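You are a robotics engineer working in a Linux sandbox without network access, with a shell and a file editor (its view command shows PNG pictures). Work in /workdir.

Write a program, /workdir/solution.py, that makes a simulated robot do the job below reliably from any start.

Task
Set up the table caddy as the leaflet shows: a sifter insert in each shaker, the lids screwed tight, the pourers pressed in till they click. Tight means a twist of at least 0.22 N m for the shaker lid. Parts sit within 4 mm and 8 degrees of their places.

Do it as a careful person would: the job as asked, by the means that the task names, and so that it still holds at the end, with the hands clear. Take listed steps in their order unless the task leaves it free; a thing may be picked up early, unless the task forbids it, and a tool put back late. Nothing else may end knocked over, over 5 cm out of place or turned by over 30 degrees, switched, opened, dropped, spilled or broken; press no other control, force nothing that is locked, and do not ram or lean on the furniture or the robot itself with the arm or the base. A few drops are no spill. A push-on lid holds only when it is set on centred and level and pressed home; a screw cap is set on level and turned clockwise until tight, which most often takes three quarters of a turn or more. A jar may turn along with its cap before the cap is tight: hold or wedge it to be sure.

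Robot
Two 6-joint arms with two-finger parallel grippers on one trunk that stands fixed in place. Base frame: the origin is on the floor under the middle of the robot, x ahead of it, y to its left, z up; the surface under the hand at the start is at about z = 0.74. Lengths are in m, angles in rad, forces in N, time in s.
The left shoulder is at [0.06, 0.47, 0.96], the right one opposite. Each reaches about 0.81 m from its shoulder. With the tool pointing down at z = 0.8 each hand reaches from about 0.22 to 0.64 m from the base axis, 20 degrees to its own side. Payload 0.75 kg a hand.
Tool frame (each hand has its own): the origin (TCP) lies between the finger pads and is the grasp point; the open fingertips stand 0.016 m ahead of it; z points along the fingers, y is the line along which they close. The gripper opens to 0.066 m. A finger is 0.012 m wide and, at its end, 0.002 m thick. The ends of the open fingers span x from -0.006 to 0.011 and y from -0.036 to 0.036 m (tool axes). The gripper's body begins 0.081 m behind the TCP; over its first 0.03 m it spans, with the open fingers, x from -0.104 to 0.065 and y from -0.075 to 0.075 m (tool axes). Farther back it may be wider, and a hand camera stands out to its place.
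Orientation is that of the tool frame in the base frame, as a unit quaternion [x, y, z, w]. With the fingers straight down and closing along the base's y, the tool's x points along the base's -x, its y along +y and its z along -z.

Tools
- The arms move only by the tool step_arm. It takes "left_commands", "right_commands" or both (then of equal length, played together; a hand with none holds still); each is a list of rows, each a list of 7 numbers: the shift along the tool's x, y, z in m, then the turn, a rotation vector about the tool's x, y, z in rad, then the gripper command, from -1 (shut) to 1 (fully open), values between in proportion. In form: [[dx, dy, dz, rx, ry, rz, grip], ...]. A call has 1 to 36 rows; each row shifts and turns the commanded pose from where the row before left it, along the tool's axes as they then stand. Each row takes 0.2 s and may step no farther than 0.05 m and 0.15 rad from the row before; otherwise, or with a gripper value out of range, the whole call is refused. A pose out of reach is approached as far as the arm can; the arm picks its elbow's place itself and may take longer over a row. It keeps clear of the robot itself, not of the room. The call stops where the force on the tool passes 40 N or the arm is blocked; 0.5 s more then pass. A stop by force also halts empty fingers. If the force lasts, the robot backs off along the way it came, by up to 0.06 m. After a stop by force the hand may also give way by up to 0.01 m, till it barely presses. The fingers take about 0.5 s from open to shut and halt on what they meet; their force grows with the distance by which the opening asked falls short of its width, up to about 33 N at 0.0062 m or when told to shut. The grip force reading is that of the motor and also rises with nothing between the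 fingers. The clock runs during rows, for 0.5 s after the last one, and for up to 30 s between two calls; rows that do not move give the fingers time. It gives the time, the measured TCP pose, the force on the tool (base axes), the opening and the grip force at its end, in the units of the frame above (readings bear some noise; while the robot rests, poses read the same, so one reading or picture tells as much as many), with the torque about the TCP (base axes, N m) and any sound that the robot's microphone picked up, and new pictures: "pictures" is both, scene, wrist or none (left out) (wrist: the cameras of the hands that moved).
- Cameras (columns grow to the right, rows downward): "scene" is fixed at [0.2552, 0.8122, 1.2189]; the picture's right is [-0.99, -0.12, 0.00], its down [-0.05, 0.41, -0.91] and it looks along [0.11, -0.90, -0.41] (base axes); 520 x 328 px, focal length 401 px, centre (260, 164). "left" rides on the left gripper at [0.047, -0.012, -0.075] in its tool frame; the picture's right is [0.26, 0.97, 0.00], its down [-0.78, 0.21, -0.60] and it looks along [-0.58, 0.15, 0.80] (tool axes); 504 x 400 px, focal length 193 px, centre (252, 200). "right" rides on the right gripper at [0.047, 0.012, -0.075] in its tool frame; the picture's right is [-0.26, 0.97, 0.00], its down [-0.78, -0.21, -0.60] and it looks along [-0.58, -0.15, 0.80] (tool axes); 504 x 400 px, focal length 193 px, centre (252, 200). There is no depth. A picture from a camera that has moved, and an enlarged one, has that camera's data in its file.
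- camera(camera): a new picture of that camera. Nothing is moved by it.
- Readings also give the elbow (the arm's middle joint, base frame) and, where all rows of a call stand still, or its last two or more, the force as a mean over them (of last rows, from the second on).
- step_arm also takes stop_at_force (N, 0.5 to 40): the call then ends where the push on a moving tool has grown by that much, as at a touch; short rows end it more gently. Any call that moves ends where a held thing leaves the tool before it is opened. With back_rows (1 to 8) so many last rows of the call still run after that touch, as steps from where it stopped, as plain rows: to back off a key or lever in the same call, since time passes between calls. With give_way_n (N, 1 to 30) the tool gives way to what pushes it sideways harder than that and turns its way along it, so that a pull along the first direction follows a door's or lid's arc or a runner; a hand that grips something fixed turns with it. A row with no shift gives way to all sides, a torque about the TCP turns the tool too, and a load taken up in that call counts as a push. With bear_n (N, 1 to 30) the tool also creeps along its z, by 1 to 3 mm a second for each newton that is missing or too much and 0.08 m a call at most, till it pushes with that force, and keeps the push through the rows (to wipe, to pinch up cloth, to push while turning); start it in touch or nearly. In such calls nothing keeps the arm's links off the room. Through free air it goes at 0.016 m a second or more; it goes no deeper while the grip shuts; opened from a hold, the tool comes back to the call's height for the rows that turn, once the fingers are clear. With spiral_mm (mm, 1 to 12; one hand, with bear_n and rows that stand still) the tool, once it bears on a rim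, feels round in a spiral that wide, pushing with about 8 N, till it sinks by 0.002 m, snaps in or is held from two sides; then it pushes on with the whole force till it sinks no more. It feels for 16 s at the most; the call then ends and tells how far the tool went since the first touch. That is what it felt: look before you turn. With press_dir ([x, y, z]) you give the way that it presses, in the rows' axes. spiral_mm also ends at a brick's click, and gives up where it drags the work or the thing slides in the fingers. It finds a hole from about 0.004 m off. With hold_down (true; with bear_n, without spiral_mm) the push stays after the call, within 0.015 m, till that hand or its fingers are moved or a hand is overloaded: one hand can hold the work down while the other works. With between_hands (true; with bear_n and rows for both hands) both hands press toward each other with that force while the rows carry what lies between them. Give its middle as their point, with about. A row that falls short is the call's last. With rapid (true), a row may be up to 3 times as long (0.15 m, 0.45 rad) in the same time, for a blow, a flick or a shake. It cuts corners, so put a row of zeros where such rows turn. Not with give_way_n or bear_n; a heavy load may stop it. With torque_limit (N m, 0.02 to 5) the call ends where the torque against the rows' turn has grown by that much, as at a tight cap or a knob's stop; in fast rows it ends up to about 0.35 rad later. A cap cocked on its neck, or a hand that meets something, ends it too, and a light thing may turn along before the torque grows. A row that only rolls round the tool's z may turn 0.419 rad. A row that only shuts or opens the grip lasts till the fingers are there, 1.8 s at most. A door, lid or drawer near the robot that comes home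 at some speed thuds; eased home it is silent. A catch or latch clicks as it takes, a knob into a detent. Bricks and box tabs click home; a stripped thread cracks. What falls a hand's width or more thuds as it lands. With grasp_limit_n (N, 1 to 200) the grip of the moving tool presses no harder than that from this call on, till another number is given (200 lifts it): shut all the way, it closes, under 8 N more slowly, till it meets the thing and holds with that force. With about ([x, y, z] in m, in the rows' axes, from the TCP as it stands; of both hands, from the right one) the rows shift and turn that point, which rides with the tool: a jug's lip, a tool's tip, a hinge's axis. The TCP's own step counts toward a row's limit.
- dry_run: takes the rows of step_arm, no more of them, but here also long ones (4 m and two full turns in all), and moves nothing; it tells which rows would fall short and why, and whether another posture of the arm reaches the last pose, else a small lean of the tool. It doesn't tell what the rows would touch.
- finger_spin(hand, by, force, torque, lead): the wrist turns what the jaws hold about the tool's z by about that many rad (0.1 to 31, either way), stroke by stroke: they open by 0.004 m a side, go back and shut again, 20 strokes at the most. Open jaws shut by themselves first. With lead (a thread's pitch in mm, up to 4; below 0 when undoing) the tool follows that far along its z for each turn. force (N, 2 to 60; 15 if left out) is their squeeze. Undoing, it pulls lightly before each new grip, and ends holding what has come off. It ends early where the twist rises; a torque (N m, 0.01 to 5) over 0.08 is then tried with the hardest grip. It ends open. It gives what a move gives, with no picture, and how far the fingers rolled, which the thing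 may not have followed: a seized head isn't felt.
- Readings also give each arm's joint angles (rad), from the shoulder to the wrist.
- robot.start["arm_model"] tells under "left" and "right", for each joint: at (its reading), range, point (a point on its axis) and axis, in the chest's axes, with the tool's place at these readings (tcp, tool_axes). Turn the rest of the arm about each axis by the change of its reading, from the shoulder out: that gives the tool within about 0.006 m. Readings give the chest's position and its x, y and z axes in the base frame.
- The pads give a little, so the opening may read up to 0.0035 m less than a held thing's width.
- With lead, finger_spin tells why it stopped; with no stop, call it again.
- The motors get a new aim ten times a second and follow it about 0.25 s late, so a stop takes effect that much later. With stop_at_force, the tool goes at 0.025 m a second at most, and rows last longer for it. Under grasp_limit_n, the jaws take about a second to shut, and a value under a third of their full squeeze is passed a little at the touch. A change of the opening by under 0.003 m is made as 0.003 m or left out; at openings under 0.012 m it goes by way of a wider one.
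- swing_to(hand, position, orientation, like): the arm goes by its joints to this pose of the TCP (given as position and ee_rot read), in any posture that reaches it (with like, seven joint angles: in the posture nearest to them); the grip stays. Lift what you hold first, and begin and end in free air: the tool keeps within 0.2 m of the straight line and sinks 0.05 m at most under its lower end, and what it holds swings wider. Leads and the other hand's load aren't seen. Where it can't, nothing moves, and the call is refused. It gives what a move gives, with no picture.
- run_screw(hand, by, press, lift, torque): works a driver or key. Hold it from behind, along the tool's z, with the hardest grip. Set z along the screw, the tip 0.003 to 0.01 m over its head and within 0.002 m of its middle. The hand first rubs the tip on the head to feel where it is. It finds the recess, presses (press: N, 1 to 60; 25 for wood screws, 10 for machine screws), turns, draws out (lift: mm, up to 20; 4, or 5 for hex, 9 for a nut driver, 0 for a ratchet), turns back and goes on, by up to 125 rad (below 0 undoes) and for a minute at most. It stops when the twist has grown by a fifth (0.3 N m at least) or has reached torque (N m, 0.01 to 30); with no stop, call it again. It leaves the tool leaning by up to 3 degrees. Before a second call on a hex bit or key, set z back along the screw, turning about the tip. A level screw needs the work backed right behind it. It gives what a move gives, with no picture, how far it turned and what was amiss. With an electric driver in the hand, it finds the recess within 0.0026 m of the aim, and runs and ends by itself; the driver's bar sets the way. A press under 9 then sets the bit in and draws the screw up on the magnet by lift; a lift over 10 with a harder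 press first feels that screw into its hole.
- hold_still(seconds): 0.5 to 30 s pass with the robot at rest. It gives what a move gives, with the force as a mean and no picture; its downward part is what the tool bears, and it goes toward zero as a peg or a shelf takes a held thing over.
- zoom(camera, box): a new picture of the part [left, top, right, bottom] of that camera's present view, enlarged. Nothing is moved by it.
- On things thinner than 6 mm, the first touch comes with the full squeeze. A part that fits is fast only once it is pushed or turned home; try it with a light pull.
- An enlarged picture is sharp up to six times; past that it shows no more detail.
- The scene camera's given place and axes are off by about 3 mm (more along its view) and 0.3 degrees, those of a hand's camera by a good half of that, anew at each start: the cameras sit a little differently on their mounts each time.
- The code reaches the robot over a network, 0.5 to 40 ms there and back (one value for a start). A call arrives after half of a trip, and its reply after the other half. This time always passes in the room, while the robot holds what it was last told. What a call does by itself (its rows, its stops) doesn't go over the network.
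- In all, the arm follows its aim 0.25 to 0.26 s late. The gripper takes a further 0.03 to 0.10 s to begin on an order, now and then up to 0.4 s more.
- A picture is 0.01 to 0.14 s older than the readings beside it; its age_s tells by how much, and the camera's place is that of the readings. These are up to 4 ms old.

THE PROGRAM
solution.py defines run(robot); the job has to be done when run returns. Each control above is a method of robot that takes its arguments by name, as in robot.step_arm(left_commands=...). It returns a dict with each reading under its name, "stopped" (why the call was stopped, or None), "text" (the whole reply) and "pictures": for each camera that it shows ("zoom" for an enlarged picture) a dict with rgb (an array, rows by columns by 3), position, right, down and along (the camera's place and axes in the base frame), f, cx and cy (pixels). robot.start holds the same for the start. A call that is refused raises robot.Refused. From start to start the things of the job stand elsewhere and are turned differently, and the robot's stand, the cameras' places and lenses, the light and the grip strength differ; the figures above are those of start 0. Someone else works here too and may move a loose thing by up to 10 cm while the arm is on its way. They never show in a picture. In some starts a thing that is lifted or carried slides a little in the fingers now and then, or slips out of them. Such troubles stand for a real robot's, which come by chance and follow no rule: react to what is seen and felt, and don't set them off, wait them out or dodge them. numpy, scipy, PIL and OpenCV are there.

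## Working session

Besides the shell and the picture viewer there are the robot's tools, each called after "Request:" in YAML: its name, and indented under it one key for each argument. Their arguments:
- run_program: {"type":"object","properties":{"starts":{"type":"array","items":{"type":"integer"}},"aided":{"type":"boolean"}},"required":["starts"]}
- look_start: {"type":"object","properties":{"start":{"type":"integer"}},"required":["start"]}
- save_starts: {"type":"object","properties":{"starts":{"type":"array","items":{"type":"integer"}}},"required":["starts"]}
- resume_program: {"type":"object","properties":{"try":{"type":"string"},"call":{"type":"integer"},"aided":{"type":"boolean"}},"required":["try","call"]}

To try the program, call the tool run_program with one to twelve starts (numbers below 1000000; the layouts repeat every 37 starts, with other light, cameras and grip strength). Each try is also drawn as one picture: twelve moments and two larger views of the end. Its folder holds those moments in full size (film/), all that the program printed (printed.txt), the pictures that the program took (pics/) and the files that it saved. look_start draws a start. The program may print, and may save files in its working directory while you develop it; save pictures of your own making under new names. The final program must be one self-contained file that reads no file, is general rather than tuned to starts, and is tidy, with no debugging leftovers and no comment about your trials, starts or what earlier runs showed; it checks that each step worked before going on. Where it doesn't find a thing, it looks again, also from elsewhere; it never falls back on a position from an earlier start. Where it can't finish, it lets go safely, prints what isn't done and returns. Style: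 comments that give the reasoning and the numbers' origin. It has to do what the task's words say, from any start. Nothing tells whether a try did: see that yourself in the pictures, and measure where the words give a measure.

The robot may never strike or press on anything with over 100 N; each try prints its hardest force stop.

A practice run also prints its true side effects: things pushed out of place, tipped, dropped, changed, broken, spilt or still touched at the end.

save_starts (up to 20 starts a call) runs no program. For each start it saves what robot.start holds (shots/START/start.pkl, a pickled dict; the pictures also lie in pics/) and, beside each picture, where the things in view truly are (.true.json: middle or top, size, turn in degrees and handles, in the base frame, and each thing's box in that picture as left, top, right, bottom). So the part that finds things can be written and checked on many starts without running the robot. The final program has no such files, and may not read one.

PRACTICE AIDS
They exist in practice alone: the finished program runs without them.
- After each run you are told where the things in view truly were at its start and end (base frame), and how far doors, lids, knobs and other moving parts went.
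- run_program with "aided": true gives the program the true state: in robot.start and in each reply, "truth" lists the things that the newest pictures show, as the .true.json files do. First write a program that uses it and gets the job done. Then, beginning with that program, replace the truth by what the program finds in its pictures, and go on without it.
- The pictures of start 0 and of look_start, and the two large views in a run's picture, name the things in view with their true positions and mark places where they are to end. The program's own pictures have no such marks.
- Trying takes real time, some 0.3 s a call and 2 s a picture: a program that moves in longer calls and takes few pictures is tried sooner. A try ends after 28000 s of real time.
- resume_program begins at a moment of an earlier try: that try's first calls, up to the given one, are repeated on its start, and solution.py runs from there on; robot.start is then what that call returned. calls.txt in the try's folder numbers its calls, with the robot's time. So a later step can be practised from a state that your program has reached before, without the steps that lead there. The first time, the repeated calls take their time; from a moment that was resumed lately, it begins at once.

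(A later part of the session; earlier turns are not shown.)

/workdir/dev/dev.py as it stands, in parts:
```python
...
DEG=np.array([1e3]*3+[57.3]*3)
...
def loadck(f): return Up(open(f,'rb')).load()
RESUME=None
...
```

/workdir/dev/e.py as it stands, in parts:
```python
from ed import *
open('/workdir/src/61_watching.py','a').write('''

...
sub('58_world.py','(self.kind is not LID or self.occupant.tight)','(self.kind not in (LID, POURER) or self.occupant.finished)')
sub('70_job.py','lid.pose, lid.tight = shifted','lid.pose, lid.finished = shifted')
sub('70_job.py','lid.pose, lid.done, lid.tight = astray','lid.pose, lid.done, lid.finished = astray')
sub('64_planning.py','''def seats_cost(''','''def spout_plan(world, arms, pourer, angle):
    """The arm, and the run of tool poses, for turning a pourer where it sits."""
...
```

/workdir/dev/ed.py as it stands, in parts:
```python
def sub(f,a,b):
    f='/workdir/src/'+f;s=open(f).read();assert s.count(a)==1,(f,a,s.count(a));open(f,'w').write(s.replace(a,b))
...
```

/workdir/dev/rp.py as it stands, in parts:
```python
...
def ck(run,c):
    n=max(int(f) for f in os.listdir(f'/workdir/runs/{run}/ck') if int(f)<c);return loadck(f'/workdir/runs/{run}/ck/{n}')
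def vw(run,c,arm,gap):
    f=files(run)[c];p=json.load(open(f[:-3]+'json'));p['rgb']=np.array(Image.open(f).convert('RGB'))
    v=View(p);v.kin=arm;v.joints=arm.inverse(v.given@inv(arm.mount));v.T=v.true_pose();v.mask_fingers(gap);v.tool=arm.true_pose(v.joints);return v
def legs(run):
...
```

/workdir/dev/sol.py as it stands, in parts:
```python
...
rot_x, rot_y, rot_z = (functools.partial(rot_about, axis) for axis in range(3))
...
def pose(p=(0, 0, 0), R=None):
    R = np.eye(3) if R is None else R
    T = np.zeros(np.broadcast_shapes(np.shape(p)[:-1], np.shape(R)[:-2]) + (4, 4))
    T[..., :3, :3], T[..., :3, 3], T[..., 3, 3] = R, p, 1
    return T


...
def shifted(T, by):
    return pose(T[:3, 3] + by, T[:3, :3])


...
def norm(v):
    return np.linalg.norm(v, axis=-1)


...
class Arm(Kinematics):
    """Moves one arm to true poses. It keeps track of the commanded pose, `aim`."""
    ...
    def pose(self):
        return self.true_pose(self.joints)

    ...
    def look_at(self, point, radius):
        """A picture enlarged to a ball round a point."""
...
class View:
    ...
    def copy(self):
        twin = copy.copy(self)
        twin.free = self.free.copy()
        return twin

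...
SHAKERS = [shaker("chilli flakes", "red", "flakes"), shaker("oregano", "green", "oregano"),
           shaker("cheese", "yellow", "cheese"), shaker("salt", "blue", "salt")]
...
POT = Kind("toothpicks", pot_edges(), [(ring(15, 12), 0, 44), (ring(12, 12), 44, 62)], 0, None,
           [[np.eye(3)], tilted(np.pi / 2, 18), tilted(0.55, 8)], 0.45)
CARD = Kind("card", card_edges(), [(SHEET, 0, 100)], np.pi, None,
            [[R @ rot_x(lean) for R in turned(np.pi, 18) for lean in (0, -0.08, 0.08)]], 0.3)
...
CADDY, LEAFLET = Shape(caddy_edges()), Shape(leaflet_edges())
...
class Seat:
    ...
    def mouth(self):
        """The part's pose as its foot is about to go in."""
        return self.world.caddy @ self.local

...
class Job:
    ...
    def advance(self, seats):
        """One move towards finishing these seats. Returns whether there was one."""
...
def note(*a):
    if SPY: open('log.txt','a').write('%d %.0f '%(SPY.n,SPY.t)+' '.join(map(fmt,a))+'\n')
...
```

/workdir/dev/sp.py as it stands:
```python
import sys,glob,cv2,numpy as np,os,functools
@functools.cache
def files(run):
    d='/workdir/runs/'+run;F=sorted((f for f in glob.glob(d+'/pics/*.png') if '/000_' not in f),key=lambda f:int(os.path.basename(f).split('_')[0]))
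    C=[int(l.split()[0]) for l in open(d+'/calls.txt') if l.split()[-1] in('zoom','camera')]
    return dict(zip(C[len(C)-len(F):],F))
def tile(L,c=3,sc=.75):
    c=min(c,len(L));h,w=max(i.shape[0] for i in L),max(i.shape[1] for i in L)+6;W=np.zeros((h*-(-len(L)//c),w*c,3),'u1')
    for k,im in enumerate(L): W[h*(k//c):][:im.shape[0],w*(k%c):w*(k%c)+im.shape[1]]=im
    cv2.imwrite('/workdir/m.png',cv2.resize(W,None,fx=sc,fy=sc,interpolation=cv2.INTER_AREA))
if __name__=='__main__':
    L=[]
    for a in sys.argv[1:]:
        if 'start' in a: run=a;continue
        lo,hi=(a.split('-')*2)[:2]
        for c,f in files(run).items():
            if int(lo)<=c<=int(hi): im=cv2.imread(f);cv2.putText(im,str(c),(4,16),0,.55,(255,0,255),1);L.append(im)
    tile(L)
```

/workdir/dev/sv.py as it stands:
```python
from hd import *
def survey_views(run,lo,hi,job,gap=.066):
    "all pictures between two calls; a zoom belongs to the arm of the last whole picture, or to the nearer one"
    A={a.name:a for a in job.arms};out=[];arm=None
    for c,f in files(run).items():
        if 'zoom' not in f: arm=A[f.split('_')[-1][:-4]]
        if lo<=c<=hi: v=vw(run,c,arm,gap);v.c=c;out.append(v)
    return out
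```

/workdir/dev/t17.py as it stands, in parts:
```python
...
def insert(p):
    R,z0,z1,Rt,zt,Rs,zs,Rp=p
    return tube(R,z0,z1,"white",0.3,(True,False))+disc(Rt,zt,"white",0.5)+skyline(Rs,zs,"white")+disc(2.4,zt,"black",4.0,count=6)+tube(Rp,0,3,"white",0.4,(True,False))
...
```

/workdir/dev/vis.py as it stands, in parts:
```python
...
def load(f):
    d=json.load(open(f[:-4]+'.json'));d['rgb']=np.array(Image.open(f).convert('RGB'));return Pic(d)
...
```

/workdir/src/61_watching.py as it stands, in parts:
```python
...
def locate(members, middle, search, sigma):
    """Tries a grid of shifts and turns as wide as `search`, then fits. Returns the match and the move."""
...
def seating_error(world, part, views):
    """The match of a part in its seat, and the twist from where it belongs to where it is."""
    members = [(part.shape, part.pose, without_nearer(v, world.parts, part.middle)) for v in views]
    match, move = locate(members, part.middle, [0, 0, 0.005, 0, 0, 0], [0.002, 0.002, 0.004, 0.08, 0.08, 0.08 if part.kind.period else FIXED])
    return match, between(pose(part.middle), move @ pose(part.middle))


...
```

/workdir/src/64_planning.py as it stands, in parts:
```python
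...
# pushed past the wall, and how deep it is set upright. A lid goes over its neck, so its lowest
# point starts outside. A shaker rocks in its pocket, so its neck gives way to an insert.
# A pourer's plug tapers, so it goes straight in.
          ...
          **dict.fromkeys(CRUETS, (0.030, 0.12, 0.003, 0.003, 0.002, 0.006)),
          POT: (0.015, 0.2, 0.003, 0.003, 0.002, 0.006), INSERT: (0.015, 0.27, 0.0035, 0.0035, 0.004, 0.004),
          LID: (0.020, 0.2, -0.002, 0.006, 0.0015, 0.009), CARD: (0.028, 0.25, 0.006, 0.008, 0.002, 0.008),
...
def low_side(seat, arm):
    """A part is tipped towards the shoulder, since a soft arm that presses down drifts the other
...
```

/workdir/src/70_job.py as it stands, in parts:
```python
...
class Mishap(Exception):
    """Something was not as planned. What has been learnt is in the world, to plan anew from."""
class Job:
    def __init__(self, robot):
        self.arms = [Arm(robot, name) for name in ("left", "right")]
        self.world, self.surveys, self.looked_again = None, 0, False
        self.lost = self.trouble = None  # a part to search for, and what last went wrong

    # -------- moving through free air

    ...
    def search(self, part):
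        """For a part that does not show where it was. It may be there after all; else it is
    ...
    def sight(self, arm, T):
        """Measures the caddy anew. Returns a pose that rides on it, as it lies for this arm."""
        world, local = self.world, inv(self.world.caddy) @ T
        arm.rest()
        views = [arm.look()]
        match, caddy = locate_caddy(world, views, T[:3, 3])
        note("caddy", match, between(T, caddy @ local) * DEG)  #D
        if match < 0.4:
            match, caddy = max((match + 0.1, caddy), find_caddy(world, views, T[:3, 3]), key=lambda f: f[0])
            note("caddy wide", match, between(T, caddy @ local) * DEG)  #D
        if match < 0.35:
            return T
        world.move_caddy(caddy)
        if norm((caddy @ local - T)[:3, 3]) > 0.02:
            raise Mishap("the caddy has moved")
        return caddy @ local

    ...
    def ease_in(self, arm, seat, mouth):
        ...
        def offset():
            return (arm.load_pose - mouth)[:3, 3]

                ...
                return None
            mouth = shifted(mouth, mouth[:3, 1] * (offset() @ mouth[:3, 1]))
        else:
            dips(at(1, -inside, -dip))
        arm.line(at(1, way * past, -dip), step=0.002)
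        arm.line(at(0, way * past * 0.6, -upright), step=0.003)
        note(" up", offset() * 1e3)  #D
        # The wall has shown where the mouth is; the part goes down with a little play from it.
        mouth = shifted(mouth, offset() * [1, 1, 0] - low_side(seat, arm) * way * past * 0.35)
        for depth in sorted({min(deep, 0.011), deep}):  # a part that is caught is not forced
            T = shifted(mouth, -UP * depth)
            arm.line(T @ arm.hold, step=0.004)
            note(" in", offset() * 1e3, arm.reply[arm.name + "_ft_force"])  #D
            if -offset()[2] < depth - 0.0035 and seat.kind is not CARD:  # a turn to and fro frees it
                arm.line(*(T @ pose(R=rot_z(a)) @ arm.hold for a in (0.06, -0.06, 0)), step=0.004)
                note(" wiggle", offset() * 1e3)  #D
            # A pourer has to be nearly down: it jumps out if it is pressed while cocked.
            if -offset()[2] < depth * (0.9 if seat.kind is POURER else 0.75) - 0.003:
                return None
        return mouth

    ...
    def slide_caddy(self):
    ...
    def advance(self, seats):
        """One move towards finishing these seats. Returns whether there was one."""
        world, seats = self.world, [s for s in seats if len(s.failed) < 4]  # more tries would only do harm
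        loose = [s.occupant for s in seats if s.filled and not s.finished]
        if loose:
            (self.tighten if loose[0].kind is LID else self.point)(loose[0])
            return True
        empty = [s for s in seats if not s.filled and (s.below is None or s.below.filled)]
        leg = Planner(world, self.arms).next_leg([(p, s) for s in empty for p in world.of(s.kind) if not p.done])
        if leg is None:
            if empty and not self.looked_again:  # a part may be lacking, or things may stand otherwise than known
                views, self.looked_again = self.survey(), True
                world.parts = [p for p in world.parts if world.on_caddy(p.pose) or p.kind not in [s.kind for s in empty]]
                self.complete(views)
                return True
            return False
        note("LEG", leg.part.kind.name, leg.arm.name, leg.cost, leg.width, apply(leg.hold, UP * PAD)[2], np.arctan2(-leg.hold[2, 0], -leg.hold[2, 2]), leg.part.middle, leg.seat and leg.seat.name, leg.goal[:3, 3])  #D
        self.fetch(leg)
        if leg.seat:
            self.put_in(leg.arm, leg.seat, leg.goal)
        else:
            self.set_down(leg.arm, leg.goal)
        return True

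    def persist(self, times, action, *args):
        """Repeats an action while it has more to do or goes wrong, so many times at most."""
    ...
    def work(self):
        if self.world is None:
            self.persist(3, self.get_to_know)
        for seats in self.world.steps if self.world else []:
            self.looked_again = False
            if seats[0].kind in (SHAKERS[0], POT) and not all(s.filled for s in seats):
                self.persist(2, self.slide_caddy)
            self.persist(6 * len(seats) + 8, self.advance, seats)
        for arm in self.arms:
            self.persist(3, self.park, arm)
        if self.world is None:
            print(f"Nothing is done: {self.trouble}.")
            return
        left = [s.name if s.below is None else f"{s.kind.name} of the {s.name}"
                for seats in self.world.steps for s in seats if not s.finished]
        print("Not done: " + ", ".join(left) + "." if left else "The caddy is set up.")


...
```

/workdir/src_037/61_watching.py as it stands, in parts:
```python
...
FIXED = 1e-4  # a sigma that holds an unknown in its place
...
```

View /workdir/m.png

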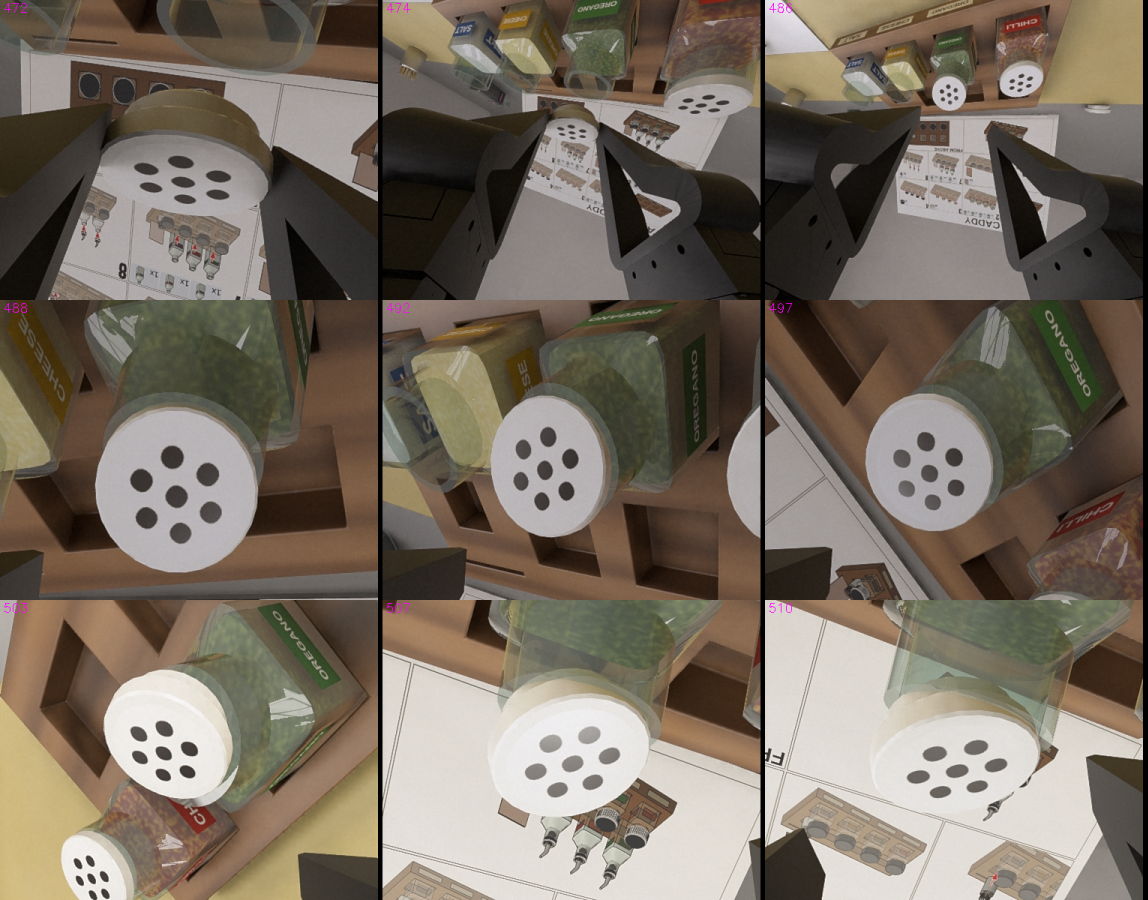

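```bash
cd /workdir && cat build.py && cat dev/dbg*.py 2>/dev/null | head -60; ls src dev | head -150 | tr '\n' ' '
```

```text
import glob,sys,re
def build(out='solution.py',dev=True,resume=None,extra=()):
    s='\n\n'.join(open(f).read() for f in sorted(glob.glob('/workdir/src/*.py')))
    if dev: s+='\n\n'+open('/workdir/dev/dev.py').read().replace('RESUME=None','RESUME=%r'%resume)+''.join(open(f).read() for f in extra)
    else: s=''.join(l for l in s.splitlines(True) if not l.rstrip().endswith('#D'))
    open('/workdir/'+out,'w').write(s)
if __name__=='__main__':
    build('dev/sol.py');a=sys.argv[1:]
    build('solution.py',a!=['final'],next((x for x in a if '/ck/' in x),None),[x for x in a if x.endswith('.py')])
dev: __pycache__ cal1.pkl cal11.pkl cal2.pkl cal27.pkl cal28.pkl cal31.pkl cal35.pkl cal37.pkl cal4.pkl cal40.pkl cal45.pkl cal46.pkl cal51.pkl cal57.pkl cal6.pkl cal61.pkl cal62.pkl cal64.pkl cal65.pkl cal7.pkl cal71.pkl cal73.pkl cal8.pkl cal9.pkl cal_039_start111.pkl cal_039_start112.pkl cal_039_start113.pkl cal_039_start114.pkl cal_039_start115.pkl cal_039_start116.pkl cal_039_start117.pkl cal_039_start118.pkl cal_039_start119.pkl cal_039_start120.pkl cal_039_start121.pkl cal_039_start122.pkl cal_040_start123.pkl cal_040_start124.pkl cal_040_start125.pkl cal_040_start126.pkl cal_040_start127.pkl cal_040_start128.pkl cal_040_start129.pkl cal_040_start130.pkl cal_040_start131.pkl cal_040_start132.pkl cal_040_start133.pkl cal_040_start134.pkl cal_042_start135.pkl cal_042_start136.pkl cal_042_start137.pkl cal_042_start138.pkl cal_042_start139.pkl cal_042_start140.pkl cal_042_start141.pkl cal_042_start142.pkl cal_042_start143.pkl cal_042_start144.pkl cal_042_start145.pkl cal_042_start146.pkl data0.pkl dev.py ds.py e.py e1.py ed.py fit0.py fitshape.py found37.pkl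 found40.pkl found45.pkl found46.pkl found51.pkl found57.pkl found61.pkl found62.pkl found64.pkl found65.pkl found71.pkl found73.pkl gt37.pkl gt40.pkl gt45.pkl gt46.pkl gt51.pkl gt57.pkl gt61.pkl gt62.pkl gt64.pkl gt65.pkl gt71.pkl gt73.pkl h.py hd.py held.pkl hx.py kin.py meas.py mkgt.py o0.txt o1 o1.txt o2 paintdata.pkl paints.pkl pourers.pkl pv.pkl reg0.py reg1.py rp.py show.py sol.py sol_old.py sp.py state5.pkl state5b.pkl state5c.pkl state5d.pkl state5e.pkl state5f.pkl state5g.pkl state5h.pkl sv.py t1.py t10.py t11.py t12.py t13.py t14.py t15.py t16.py t17.py t18.py t2.py t20.py t21.py t22.py t23.py t24.py t25.py t26.py t27.py t28.py t29.py t3.py t30.py t31.py t32.py 
```

```bash
cd /workdir && cat dev/dev.py; ls dev/x*.py 2>/dev/null
```

```text
import pickle,os,sys,io,time,traceback,warnings
warnings.simplefilter('ignore');cv2.setNumThreads(1)
DEG=np.array([1e3]*3+[57.3]*3)
class Spy:
    def __init__(s,r,n=0): s.r,s.n,s.start,s.Refused,s.t,s.pics=r,n,r.start,r.Refused,0,0
    def __getattr__(s,k):
        def f(**a):
            s.n+=1;o=getattr(s.r,k)(**a);s.t=o.get('time',s.t);s.pics+=k in('camera','zoom')
            if o.get('stopped') or o.get('heard'): note('!!',k,o.get('stopped'),o.get('heard'))
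            odd=[l for l in o.get('text','').splitlines() if 'joints allow a turn' not in l and not l.startswith(('time:','left_','right_','chest ','stopped','heard','stops so far'))]
            if odd and k not in('camera','zoom') and not o.get('stopped'): note('TEXT',k,' | '.join(odd)[:260])
            if 'truth' in o and k in('camera','zoom'): s.truth=o['truth']
            return o
        return f
def fmt(x):
    if isinstance(x,np.ndarray): return '['+' '.join(('%.3f' if abs(x).max()<1 and len(x)==3 else '%.1f')%v for v in x)+']'
    return '%.4g'%x if isinstance(x,(float,np.floating)) else str(x)
def note(*a):
    if SPY: open('log.txt','a').write('%d %.0f '%(SPY.n,SPY.t)+' '.join(map(fmt,a))+'\n')
SPY=None
class Pk(pickle.Pickler):
    def persistent_id(s,o): return o.name if isinstance(o,Kind) else 'robot' if isinstance(o,Spy) else ('cls',o.__name__) if isinstance(o,type) and o.__name__ in('Job','Arm','World','Part','Seat') else None
class Up(pickle.Unpickler):
    def persistent_load(s,i): return SPY if i=='robot' else globals()[i[1]] if isinstance(i,tuple) else next(k for k in WANTED if k.name==i)
def checkpoint(job):
    if SPY:
        os.makedirs('ck',exist_ok=True);Pk(open('ck/%d'%SPY.n,'wb')).dump(job);note('ck cpu %.0f'%time.process_time())
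def loadck(f): return Up(open(f,'rb')).load()
RESUME=None
def run(robot):
    global SPY
    SPY=Spy(robot)
    try:
        if RESUME: SPY.n=int(RESUME.split('/')[-1]);job=loadck('/workdir/runs/'+RESUME)
        else: job=Job(SPY)
        job.work()
    except Exception as e: print('EXC',repr(e),[(f.name,f.lineno) for f in traceback.extract_tb(e.__traceback__)][1:][-5:]);note('EXC',traceback.format_exc())
    print('t %.0f cpu %.0f'%(SPY.t,time.process_time()),sum('TROUBLE' in l for l in open('log.txt')),'troubles')
dev/x.py
dev/x1.py
dev/x5.py
dev/x6.py
dev/x7.py
dev/x8.py
dev/x_cal.py
dev/x_fric.py
```

```bash
cd /workdir && cat > dev/x9.py <<'EOF'

_line=Arm.line
def line(self,*a,**k):
    _line(self,*a,**k)
    if getattr(self,'film',None) is not None:
        v=self.look_at(self.film,0.035);note('pic',(self.pose[:3,3]-self.film)*1e3)
Arm.line=line
_ease=Job.ease_in
def ease(self,arm,seat,mouth):
    arm.film=mouth[:3,3].copy();return _ease(self,arm,seat,mouth)
Job.ease_in=ease
def work(self):
    self.inspect=lambda *a:None
    self.advance(self.world.steps[1])
Job.work=work
EOF
python3 build.py 052_start190/ck/452 dev/x9.py
```

```text
(no output)
```

Request:
resume_program:
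  try: "052_start190"
  call: 452

```text
start 190: the program ran to its end; ended at 512 s after 40 calls; force stops 0; side effects: none; picture: runs/053_start190/film.png
truly, at the start (base frame, m): wooden caddy block middle [0.475, -0.12, 0.768], turned -90.0 degrees; chilli flakes shaker middle [0.545, 0.207, 0.793], turned -90.0 degrees; sifter insert middle [0.397, 0.196, 0.76], turned -77.0 degrees; oregano shaker middle [0.533, 0.068, 0.793], turned 95.0 degrees; sifter insert middle [0.465, 0.071, 0.76], turned -90.0 degrees; hard cheese shaker middle [0.545, 0.275, 0.793], turned -90.0 degrees; sifter insert middle [0.363, 0.272, 0.76], turned 127.0 degrees; salt shaker middle [0.57, 0.141, 0.793], turned 177.0 degrees; sifter insert middle [0.465, 0.139, 0.76], turned -90.0 degrees; olive oil cruet middle [0.298, -0.383, 0.815], turned -46.0 degrees; chilli oil cruet middle [0.589, -0.546, 0.815], turned 162.0 degrees; vinegar cruet middle [0.288, -0.504, 0.815], turned 82.0 degrees; toothpick pot middle [0.321, -0.304, 0.785], turned -113.0 degrees; table card middle [0.453, -0.45, 0.808], turned -90.0 degrees; shaker lid middle [0.32, 0.023, 0.764], turned -127.0 degrees; shaker lid middle [0.277, -0.063, 0.761], turned 166.0 degrees
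truly, at the end (base frame, m): wooden caddy block middle [0.473, -0.118, 0.768], turned -90.0 degrees; chilli flakes shaker middle [0.432, -0.013, 0.801], turned -90.0 degrees; sifter insert middle [0.397, 0.196, 0.76], turned -77.0 degrees; oregano shaker middle [0.432, -0.083, 0.801], turned 0.0 degrees; sifter insert middle [0.432, -0.013, 0.839], turned -44.0 degrees; hard cheese shaker middle [0.431, -0.153, 0.801], turned -1.0 degrees; sifter insert middle [0.363, 0.272, 0.76], turned 126.0 degrees; salt shaker middle [0.431, -0.223, 0.801], turned -90.0 degrees; sifter insert middle [0.465, 0.139, 0.76], turned -90.0 degrees; olive oil cruet middle [0.298, -0.383, 0.815], turned -46.0 degrees; chilli oil cruet middle [0.589, -0.546, 0.815], turned 161.0 degrees; vinegar cruet middle [0.288, -0.504, 0.815], turned 81.0 degrees; toothpick pot middle [0.321, -0.304, 0.785], turned -113.0 degrees; table card middle [0.452, -0.45, 0.808], turned -90.0 degrees; shaker lid middle [0.32, 0.023, 0.764], turned -127.0 degrees; shaker lid middle [0.277, -0.063, 0.761], turned 166.0 degrees
t 512 cpu 2 0 troubles
```

```bash
cd /workdir/dev && grep -v way ../runs/053_start190/log.txt | cut -c1-140; python3 sp.py 053_start190 474-495
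```

```text
452 0 LEG insert left 0.04 0.036 0.01227 0.3 [0.462 0.070 0.762] chilli flakes [0.426 -0.015 0.833]
458 484 confirm insert 0.7499 [0.2 0.0 0.2 0.0 -0.0 0.0]
461 486 confirm insert 0.8038 [-0.0 0.0 0.0 0.0 -0.0 0.0]
463 489 at [-1.6 1.2 0.1 -0.1 -0.1 0.4]
465 491 grip 0.0347 0.036 [1.9 -3.7 0.5 -0.5 -0.4 -0.2]
471 497 held 0.7899 [-0.6 0.8 0.4 -0.2 0.4 0.1] 0.0347
473 498 caddy 0.7629 [2.8 0.4 -0.5 0.3 -0.3 -0.3]
475 499 pic [-4.1 5.6 30.6]
477 501 pic [-2.8 5.1 23.4]
477 501  dip [0.9 -0.0 0.2 0.1 0.3 0.1] -3.513
479 502 pic [-6.6 9.7 26.5]
481 505 pic [-1.2 3.9 21.9]
481 505  up [0.6 1.5 -2.5]
483 506 pic [-0.5 1.2 21.1]
483 506  in [-0.1 -1.6 -3.3] [-12.2, 14.2, 2.9]
485 508 pic [-1.0 1.2 20.9]
485 508  wiggle [-0.7 -1.8 -3.4]
487 509 pic [-1.1 1.4 21.5]
490 511 pic [0.2 5.9 37.2]
492 512 pic [-5.9 23.9 94.5]
```

View /workdir/m.png

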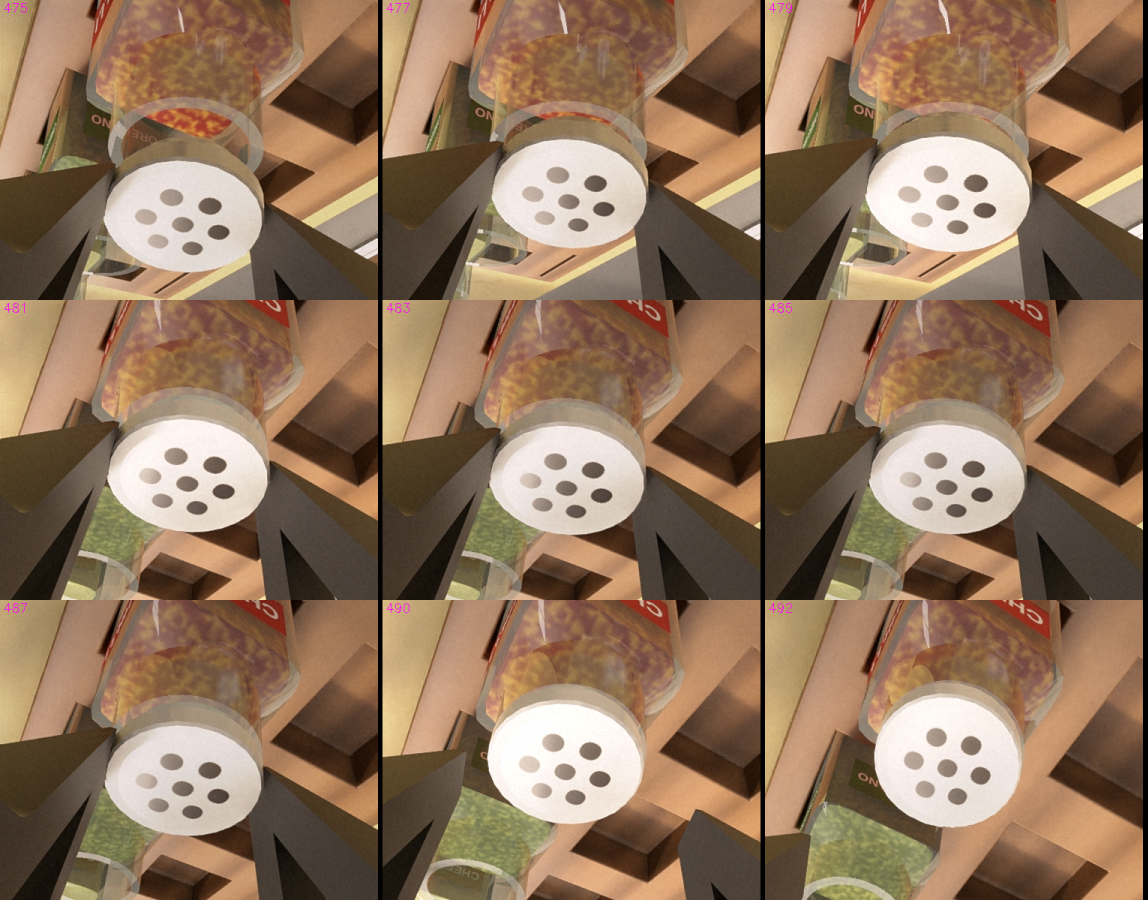

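```bash
cd /workdir/dev && awk '$1>=1562 && $1<=1660' ../runs/052_start188/log.txt | cut -c1-150 | grep -v "^[0-9]* [0-9]* ck" | head -60; python3 sp.py 052_start188 1580-1650
```

```text
1562 1660 found 20 []
1562 1660 LEG chilli oil right 7.516 0.0244 0.113 1.05 [0.382 -0.260 0.816] chilli oil [0.637 0.021 0.762]
1563 1663 way 1 [1.0]
1566 1667 confirm chilli oil 0.8683 [-1.6 2.5 -0.5 0.0 0.0 -0.2]
1569 1669 confirm chilli oil 0.8781 [-0.2 -0.3 0.1 0.0 0.0 0.1]
1571 1672 at [-0.2 -0.6 -0.8 0.1 0.1 -0.0]
1573 1674 grip 0.023 0.0244 [0.2 -0.3 0.2 0.2 -0.3 -0.0]
1575 1676 way 3 [1.0, 1.0, 1.0]
1580 1682 held 0.8657 [0.8 0.4 -2.0 0.2 0.3 0.2] 0.023
1582 1684 caddy 0.5278 [-0.6 0.9 0.3 0.0 0.1 -0.4]
1584 1686  dip [0.3 -2.7 -4.7 -0.5 0.4 -0.3] -1.685
1586 1689  up [0.4 -2.1 -5.1]
1587 1690  in [1.8 2.6 -5.6] [-3.0, -2.4, 4.8]
1588 1692  wiggle [1.1 2.3 -5.7]
1589 1693  in [3.0 4.4 -5.6] [-11.8, -6.7, 11.6]
1590 1695  wiggle [4.2 5.3 -5.6]
1592 1698 !! step_arm stopped in row 2 (right hand): the force on the tool passed its limit at 40 N (the readings are from after the stop); the comman
1592 1698 TROUBLE stopped in row 2 (right hand): the force on the tool passed its limit at 40 N (the readings are from after the stop); the commanded 
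1594 1699 way 3 [0.4, 1.0, 0.4]
1596 1702 !! step_arm stopped in row 3 (right hand): the force on the tool passed its limit at 40 N (the readings are from after the stop); the comman
1596 1702 TROUBLE stopped in row 3 (right hand): the force on the tool passed its limit at 40 N (the readings are from after the stop); the commanded 
1598 1703 way 2 [0.4, 1.0]
1599 1704 !! step_arm stopped in row 3 (right hand): the force on the tool passed its limit at 40 N (the readings are from after the stop); the comman
1599 1704 TROUBLE stopped in row 3 (right hand): the force on the tool passed its limit at 40 N (the readings are from after the stop); the commanded 
1601 1706 way 2 [0.4, 1.0]
1602 1707 !! step_arm stopped in row 4 (right hand): the force on the tool passed its limit at 40 N (the readings are from after the stop); the comman
1602 1707 TROUBLE stopped in row 4 (right hand): the force on the tool passed its limit at 40 N (the readings are from after the stop); the commanded 
1604 1708 way 2 [0.4, 1.0]
1608 1716 held 0.8221 [-17.2 -1.4 22.6 1.9 -14.9 0.1] 0.023
1610 1719 down [-0.1 -0.5 1.3 0.4 -0.1 -0.0]
1616 1723 confirm chilli oil 0.8439 [-1.0 1.0 -0.4 -0.0 -0.0 0.8]
1616 1723 LEG chilli oil left 4.691 0.0244 0.113 0.75 [0.462 -0.049 0.815] chilli oil [0.636 0.022 0.762]
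1617 1726 way 1 [1.0]
1619 1731 way 1 [1.0]
1622 1736 confirm chilli oil 0.6894 [-0.4 -3.1 -0.1 0.0 -0.0 1.3]
1625 1738 confirm chilli oil 0.6891 [0.1 0.5 0.5 0.0 -0.0 0.4]
1627 1741 at [-0.3 0.0 -0.0 -0.2 0.0 0.2]
1629 1742 grip 0.023 0.0244 [-0.1 -1.9 2.2 -0.0 -0.2 0.3]
1631 1745 way 3 [1.0, 1.0, 1.0]
1636 1751 held 0.838 [0.6 1.5 0.1 -0.3 0.3 0.2] 0.023
1638 1752 caddy 0.7695 [0.2 0.4 1.9 -0.0 -0.2 0.4]
1640 1755  dip [0.7 0.9 -3.1 0.4 0.2 0.3] -2.497
1642 1758  up [-2.2 2.9 -6.1]
1643 1758  in [1.1 -1.4 -6.4] [20.0, -15.4, -1.2]
1644 1761  wiggle [-0.4 -1.8 0.6]
1648 1764 held 0.8239 [-1.8 0.0 1.4 -0.6 -1.1 -0.3] 0.023
1650 1766 caddy 0.7542 [-0.4 -0.3 1.8 0.2 -0.2 0.2]
1652 1768  dip [-0.7 -2.3 0.4 -0.2 0.0 -0.0] -0.7678
1654 1771  up [-1.5 2.0 -5.8]
1655 1772  in [0.6 -0.3 -5.4] [17.8, -14.6, -2.4]
1656 1774  wiggle [1.9 -1.0 -5.9]
1657 1775  in [6.4 -3.9 -5.6] [4.5, -3.0, 10.6]
1658 1777  wiggle [4.9 -4.0 -5.5]
```

View /workdir/m.png

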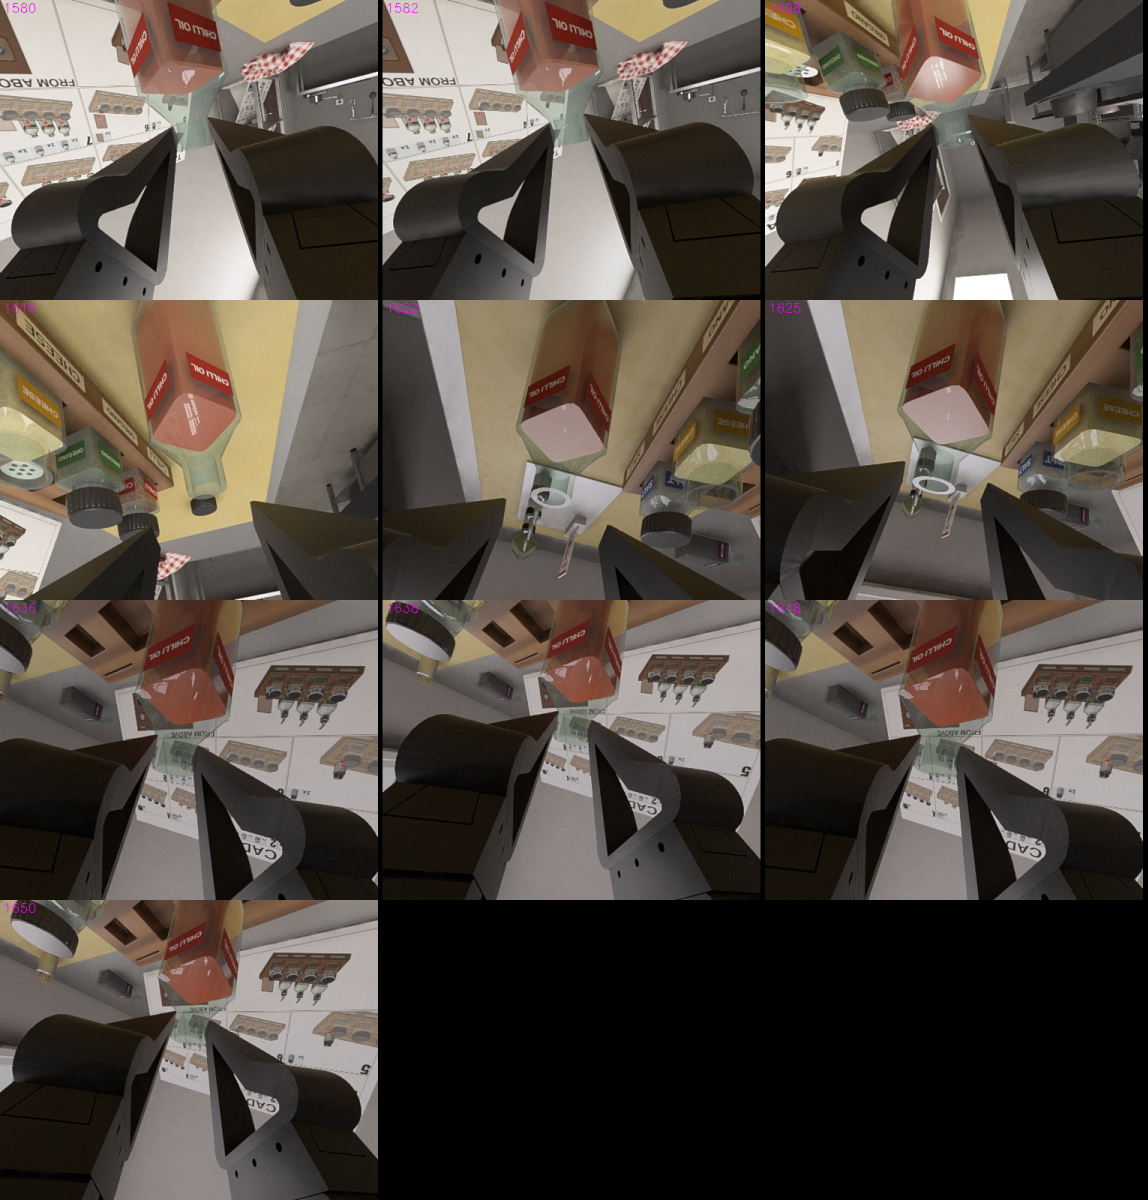

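```bash
cd /workdir/dev && export OMP_NUM_THREADS=1 OPENBLAS_NUM_THREADS=1 && cat > e1.py <<'EOF'
from ed import *
sub('64_planning.py','INSERT: (0.015, 0.27, 0.0035, 0.0035, 0.004, 0.004)','INSERT: (0.015, 0.27, 0.0035, 0.0035, 0.007, 0.004)')
sub('64_planning.py',"A shaker rocks in its pocket, so its neck gives way to an insert.","A shaker rocks in its pocket, so its neck gives way to an insert by up to 7 mm.")
sub('70_job.py','''            if -offset()[2] < depth - 0.0035 and seat.kind is not CARD:  # a turn to and fro frees it
                arm.line(*(T @ pose(R=rot_z(a)) @ arm.hold for a in (0.06, -0.06, 0)), step=0.004)
''','''            if -offset()[2] < depth - 0.0035 and seat.kind is not CARD:
                # A turn to and fro frees it, and a pull towards the wall draws its far side off the rim.
                arm.line(*(shifted(T, side * past * abs(k)) @ pose(R=rot_z(0.06 * k)) @ arm.hold for k in (1, -1, 0)), step=0.004)
''')
sub('70_job.py','''        mouth = shifted(mouth, offset() * [1, 1, 0] - low_side(seat, arm) * way * past * 0.35)
''','''        side = low_side(seat, arm) * way
        mouth = shifted(mouth, offset() * [1, 1, 0] - side * past * 0.35)
''')
sub('61_watching.py','''    match, move = locate(members, part.middle, [0, 0, 0.005, 0, 0, 0], [0.002, 0.002, 0.004, 0.08, 0.08, 0.08 if part.kind.period else FIXED])
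''','''    search = [0.01, 0.01, 0.01] if len(views) > 1 else [0, 0, 0.005]  # one view cannot tell aside from higher
    match, move = locate(members, part.middle, search + [0, 0, 0], [0.002, 0.002, 0.004, 0.08, 0.08, 0.08 if part.kind.period else FIXED])
''')
sub('70_job.py','''        self.lost = self.trouble = None  # a part to search for, and what last went wrong
''','''        self.lost = self.trouble = None  # a part to search for, and what last went wrong
        self.slides = 0  # tries that are left for bringing the caddy within easy reach
''')
sub('70_job.py','''            raise Mishap("the caddy has moved")
''','''            self.slides = 3
            raise Mishap("the caddy has moved")
''')
sub('70_job.py','''        empty = [s for s in seats if not s.filled and (s.below is None or s.below.filled)]
''','''        empty = [s for s in seats if not s.filled and (s.below is None or s.below.filled)]
        if empty and self.slides:
            self.slides -= 1
            self.slide_caddy()
            self.slides = 0
''')
sub('70_job.py','''            if seats[0].kind in (SHAKERS[0], POT) and not all(s.filled for s in seats):
                self.persist(2, self.slide_caddy)
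''','''            if seats[0].kind in (SHAKERS[0], POT):  # the board has most room at first, and once it is cleared of lids
                self.slides = 3
''')
EOF
python3 e1.py && cd .. && python3 - <<'EOF'
import re
s=open('dev/dev.py').read()
if 'job.__dict__.setdefault' not in s:
    s=s.replace("job=loadck('/workdir/runs/'+RESUME)","job=loadck('/workdir/runs/'+RESUME);job.__dict__.setdefault('slides',0)")
    open('dev/dev.py','w').write(s)
EOF
python3 build.py && cd dev && sed -n 1,25p rp.py | cut -c1-220 && cat > t100.py <<'EOF'
from sv import *
import glob
# all AGAIN inspections: old result against new
vec=lambda s:np.array(re.search(r'\[(.*?)\]',s).group(1).split(),float)
for d in sorted(glob.glob('/workdir/runs/04[379]_*')+glob.glob('/workdir/runs/052_*')):
  run=os.path.basename(d);F=files(run)
  for L in legs(run):
    for e in L['ev']:
      if e[1]=='AGAIN' and L['seat']!='None' and not any(x[1]=='twist' and x[0]<e[0] for x in L['ev']):
        c0=max(x[0] for x in L['ev'] if x[1]=='SEATED' and x[0]<e[0])
        nxt=min((int(f) for f in os.listdir(d+'/ck') if int(f)>=e[0]),default=None)
        if nxt is None: continue
        job=ck(run,nxt);w=job.world
        seat=next(s for st in w.steps for s in st if s.kind is L['kind'] and s.name==L['seat'])
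        part=seat.occupant
        if part is None: continue
        part=copy.copy(part);part.pose=seat.pose if not L['kind'].period else shifted(part.pose,(seat.pose-part.pose)[:3,3])
        V=[]
        for c in F:
            if c0<c<=e[0]:
                js=json.load(open(F[c][:-4]+'.json')) if 0 else None
                cand=[vw(run,c,a,.066) for a in job.arms]
                V.append(min(cand,key=lambda v:norm(v.tool[:3,3]-part.middle) if np.isfinite(v.tool).all() else 9))
        m,err=seating_error(w,part,V)
        print(run[1:3],run[9:],e[0],L['kind'].name,len(V),e[2].split()[3][:4],vec(e[2]).round().astype(int),'-> %.2f'%m,(err*DEG).round().astype(int))
EOF
python3 t100.py 2>&1 | tail -60
```

```text
from viz import *
import sol,os,re
from sp import files,tile
def ck(run,c):
    n=max(int(f) for f in os.listdir(f'/workdir/runs/{run}/ck') if int(f)<c);return loadck(f'/workdir/runs/{run}/ck/{n}')
def vw(run,c,arm,gap):
    f=files(run)[c];p=json.load(open(f[:-3]+'json'));p['rgb']=np.array(Image.open(f).convert('RGB'))
    v=View(p);v.kin=arm;v.joints=arm.inverse(v.given@inv(arm.mount));v.T=v.true_pose();v.mask_fingers(gap);v.tool=arm.true_pose(v.joints);return v
def legs(run):
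    out=[]
    for l in open(f'/workdir/runs/{run}/log.txt'):
        w=l.split()
        if len(w)>2 and w[2]=='LEG':
            m=re.match(r'(\d+) \S+ LEG (.*) (left|right) (\S+) (\S+) (\S+) (\S+) \[(.*?)\] (.*) \[(.*)\]',l);g=m.groups()
            out.append(dict(c=int(g[0]),kind=KN[g[1]],arm=g[2],w=float(g[4]),z=float(g[5]),lean=float(g[6]),p=np.array(g[7].split(),float),seat=g[8],ev=[]))
        elif out and len(w)>2 and w[0].isdigit(): out[-1]['ev'].append((int(w[0]),w[2],l))
    return out
def over(v,shape,T,col=(255,0,255)):
    im=v.rgb.copy();w=shape.showing(apply(inv(T),v.eye)[None])[0]>.2
    A,B=(v.project(apply(T,shape.points[w]+s*shape.along[w])) for s in(-.001,.001))
    for a,b in zip(A,B): cv2.line(im,tuple(np.clip(a*8,-9e3,9e3).astype(int)),tuple(np.clip(b*8,-9e3,9e3).astype(int)),col,1,cv2.LINE_AA,3)
    return im[...,::-1].copy()
```

```bash
cd /workdir/dev && export OMP_NUM_THREADS=1 OPENBLAS_NUM_THREADS=1 && python3 - <<'EOF'
s=open('t100.py').read()
s=s.replace("job=ck(run,nxt)","job=ck(run,nxt+1)")
s=s.replace("cand=[vw(run,c,a,.066) for a in job.arms]","cand=[v for a in job.arms for v in [vw(run,c,a,.066)] if np.isfinite(v.T).all()]")
s=s.replace("V.append(min(cand,key=lambda v:norm(v.tool[:3,3]-part.middle) if np.isfinite(v.tool).all() else 9))","V.append(max(cand,key=lambda v:CADDY.match([v],w.caddy[None],.002)[0]+seating_error(w,part,[v,v])[0]))")
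open('t100.py','w').write(s)
EOF
python3 t100.py 2>&1 | tail -60
```

```text
47 166 402 salt 3 0.65 [-1  1  1 -1  1  0] -> 0.64 [ 0  1  0 -2  1  0]
47 166 1117 vinegar 3 0.65 [ 0  0  3 -2 -1  0] -> 0.67 [ 0  1  3 -2 -1  0]
47 167 245 chilli flakes 3 0.65 [ 0  1  0  0 -1  1] -> 0.67 [ 0  1  0  0 -1  1]
47 168 245 chilli flakes 3 0.72 [-1  2  1  1  0  0] -> 0.73 [-1  2  1  1  0  0]
47 168 421 insert 3 0.83 [-1  2  0  0  0  0] -> 0.84 [-1  2  0  0  0  0]
47 168 677 lid 3 0.76 [-1 -1  2  6  1  0] -> 0.78 [-1 -2  2  7  0  0]
47 168 1587 chilli oil 3 0.86 [-1 -1  2 -1  0  0] -> 0.86 [-1 -1  2 -1  0  0]
47 168 1637 olive oil 3 0.80 [ 0 -2  1 -1 -2  2] -> 0.80 [ 0 -2  1 -1 -1  2]
49 171 246 chilli flakes 3 0.75 [0 1 0 1 0 0] -> 0.74 [ 0  1  0  1  0 -1]
49 171 376 cheese 3 0.82 [ 0  0  1 -1  1  1] -> 0.82 [ 0  0  1 -1  0  1]
49 171 486 insert 3 0.88 [ 0  0  0 -1 -1  0] -> 0.90 [ 0  0  0 -1 -1  0]
49 171 918 lid 3 0.83 [ 0  0  0  4 -1  0] -> 0.82 [ 0 -1  0  1  1  0]
49 171 1024 toothpicks 3 0.55 [1 1 2 0 0 0] -> 0.59 [ 1  0  2  0 -1  0]
49 172 314 cheese 3 0.80 [-1  0  0  0  1  2] -> 0.81 [-1  0  0 -1  1  2]
49 172 425 insert 3 0.92 [-1  0  1  0 -1  0] -> 0.77 [-1 -1  1  1 -4  0]
49 173 278 salt 3 0.69 [ 0  1  1  0 -1  0] -> 0.71 [ 0  1  1  0 -1  0]
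49 173 413 cheese 3 0.75 [-1  1  2  1 -1  0] -> 0.75 [-1  1  2  1 -1  0]
49 175 282 oregano 3 0.50 [-1  0  1 -1  1  1] -> 0.51 [-1  0  1 -1  1  1]
49 175 982 lid 3 0.88 [ 0  1  1  1 -1  0] -> 0.87 [ 0  1  1  1 -1  0]
49 177 316 oregano 3 0.51 [-1  0  1  0  0  0] -> 0.51 [-1  0  1  0  0  0]
49 177 367 salt 3 0.53 [-1  0  1  0 -1  1] -> 0.53 [-1  0  1  0 -1  1]
49 177 768 lid 3 0.79 [1 0 3 0 5 0] -> 0.77 [ 2  0  2 -1  5  0]
49 178 404 salt 3 0.53 [-1  1  0  1  1 -1] -> 0.49 [-2  1 -1 -1  1  0]
49 178 764 lid 3 0.78 [-1  0  2 -1 -6  0] -> 0.75 [-1  0  2 -1 -6  0]
49 178 927 toothpicks 3 0.64 [-1 -1  1  0  0  0] -> 0.65 [-1 -1  1  0  0  0]
49 179 464 insert 3 0.89 [-1  1  2  1  0  0] -> 0.89 [-1  1  2  1  1  0]
49 179 1019 toothpicks 3 0.62 [ 1 -1  3 -1 -1  0] -> 0.60 [ 1 -1  3  0 -1  0]
49 179 1149 vinegar 3 0.72 [ 0 -2  4 -2 -1 -3] -> 0.11 [ 2 -1 -2  0  0  0]
49 179 1258 olive oil 3 0.50 [ 0  0  0 -1  0  0] -> 0.65 [ 0  1  2 -2  0  0]
49 180 483 salt 3 0.65 [-2  1  2  0  1  0] -> 0.65 [-2  1  2  0  1  0]
49 180 954 toothpicks 3 0.56 [-1  0  1  2  1  0] -> 0.59 [-1 -1  1  1  1  0]
49 181 297 chilli flakes 3 0.70 [-1  0  1 -1  0  2] -> 0.70 [-1  0  1 -1  0  2]
49 182 316 salt 3 0.65 [0 0 2 1 1 1] -> 0.65 [0 0 2 1 1 1]
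52 183 853 toothpicks 3 0.59 [ 1 -1  2  0 -1  0] -> 0.60 [ 1 -1  3  1  0  0]
52 184 312 cheese 3 0.77 [-2  1  1  0  2 -1] -> 0.78 [-1  2  1 -2  1 -1]
52 184 363 salt 3 0.60 [-1  2  2  1  2 -2] -> 0.65 [-2  1  2 -1  1 -1]
52 184 786 lid 3 0.86 [ 0  2  0  2 -1  0] -> 0.87 [-1  2  1  0 -1  0]
52 185 430 salt 3 0.65 [-1  1  2  1  0 -1] -> 0.65 [-1  1  2  1  0 -1]
52 185 1026 card 3 0.80 [1 1 1 0 1 0] -> 0.81 [1 1 1 0 1 0]
52 186 320 salt 3 0.67 [-1  0  1 -1 -2 -2] -> 0.67 [-1  0  1 -1 -2 -1]
52 186 811 lid 3 0.84 [-2 -1 -1  2 -1  0] -> 0.83 [-2 -1 -1  1 -1  0]
52 186 912 toothpicks 3 0.47 [-1 -1  2  1  0  0] -> 0.58 [ 0 -2  1 -1 -2  0]
52 188 503 insert 3 0.86 [  4  -2   7  -8 -25   0] -> 0.25 [ 0  0 -4  0  0  0]
52 189 475 insert 3 0.80 [0 1 2 0 0 0] -> 0.81 [1 1 1 0 0 0]
52 190 501 insert 3 0.38 [1 0 1 3 5 0] -> 0.73 [ 6 -7  9  1 -1  0]
52 190 607 insert 3 0.85 [-1  0  2  1 -2  0] -> 0.86 [-1  0  2  1 -2  0]
52 191 246 salt 3 0.65 [-1  1  2  0 -1  0] -> 0.65 [-1  1  1  1 -1  0]
52 192 246 chilli flakes 3 0.59 [-1  1  0  0 -1  0] -> 0.67 [0 2 2 0 0 0]
52 192 297 oregano 3 0.58 [-1  0  1 -2 -1  0] -> 0.58 [-1  1  1 -2 -1  0]
52 192 347 cheese 3 0.76 [-1  0  1  0  1 -1] -> 0.76 [-1  0  1  0  1 -1]
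52 192 538 insert 3 0.75 [-1  1 -1  7  0  0] -> 0.76 [-1  1  0  6  0  0]
52 192 585 insert 3 0.85 [-1  0  0  3  0  0] -> 0.86 [-1  0  0  3  0  0]
52 192 728 lid 3 0.77 [1 2 1 2 7 0] -> 0.78 [1 2 1 2 7 0]
52 192 816 lid 3 0.85 [-1  0  0  3 -1  0] -> 0.85 [-1  0  0  3 -1  0]
52 192 1377 olive oil 3 0.62 [ 0  1  3  0 -3 -1] -> 0.64 [ 0  1  3  0 -2 -1]
52 193 246 chilli flakes 3 0.76 [0 0 0 0 0 0] -> 0.76 [0 0 0 0 0 0]
52 193 506 insert 3 0.87 [-1  1  1  1  4  0] -> 0.86 [-1  1  1  1  4  0]
52 193 1043 lid 3 0.80 [-1  0  1  1 -1  0] -> 0.81 [-1 -1  1  1 -1  0]
52 194 404 salt 3 0.66 [0 0 2 0 0 1] -> 0.65 [0 1 2 0 0 1]
52 194 1063 olive oil 3 0.62 [-1 -1  2 -2  0  0] -> 0.63 [-1 -1  2 -2  0  0]
```

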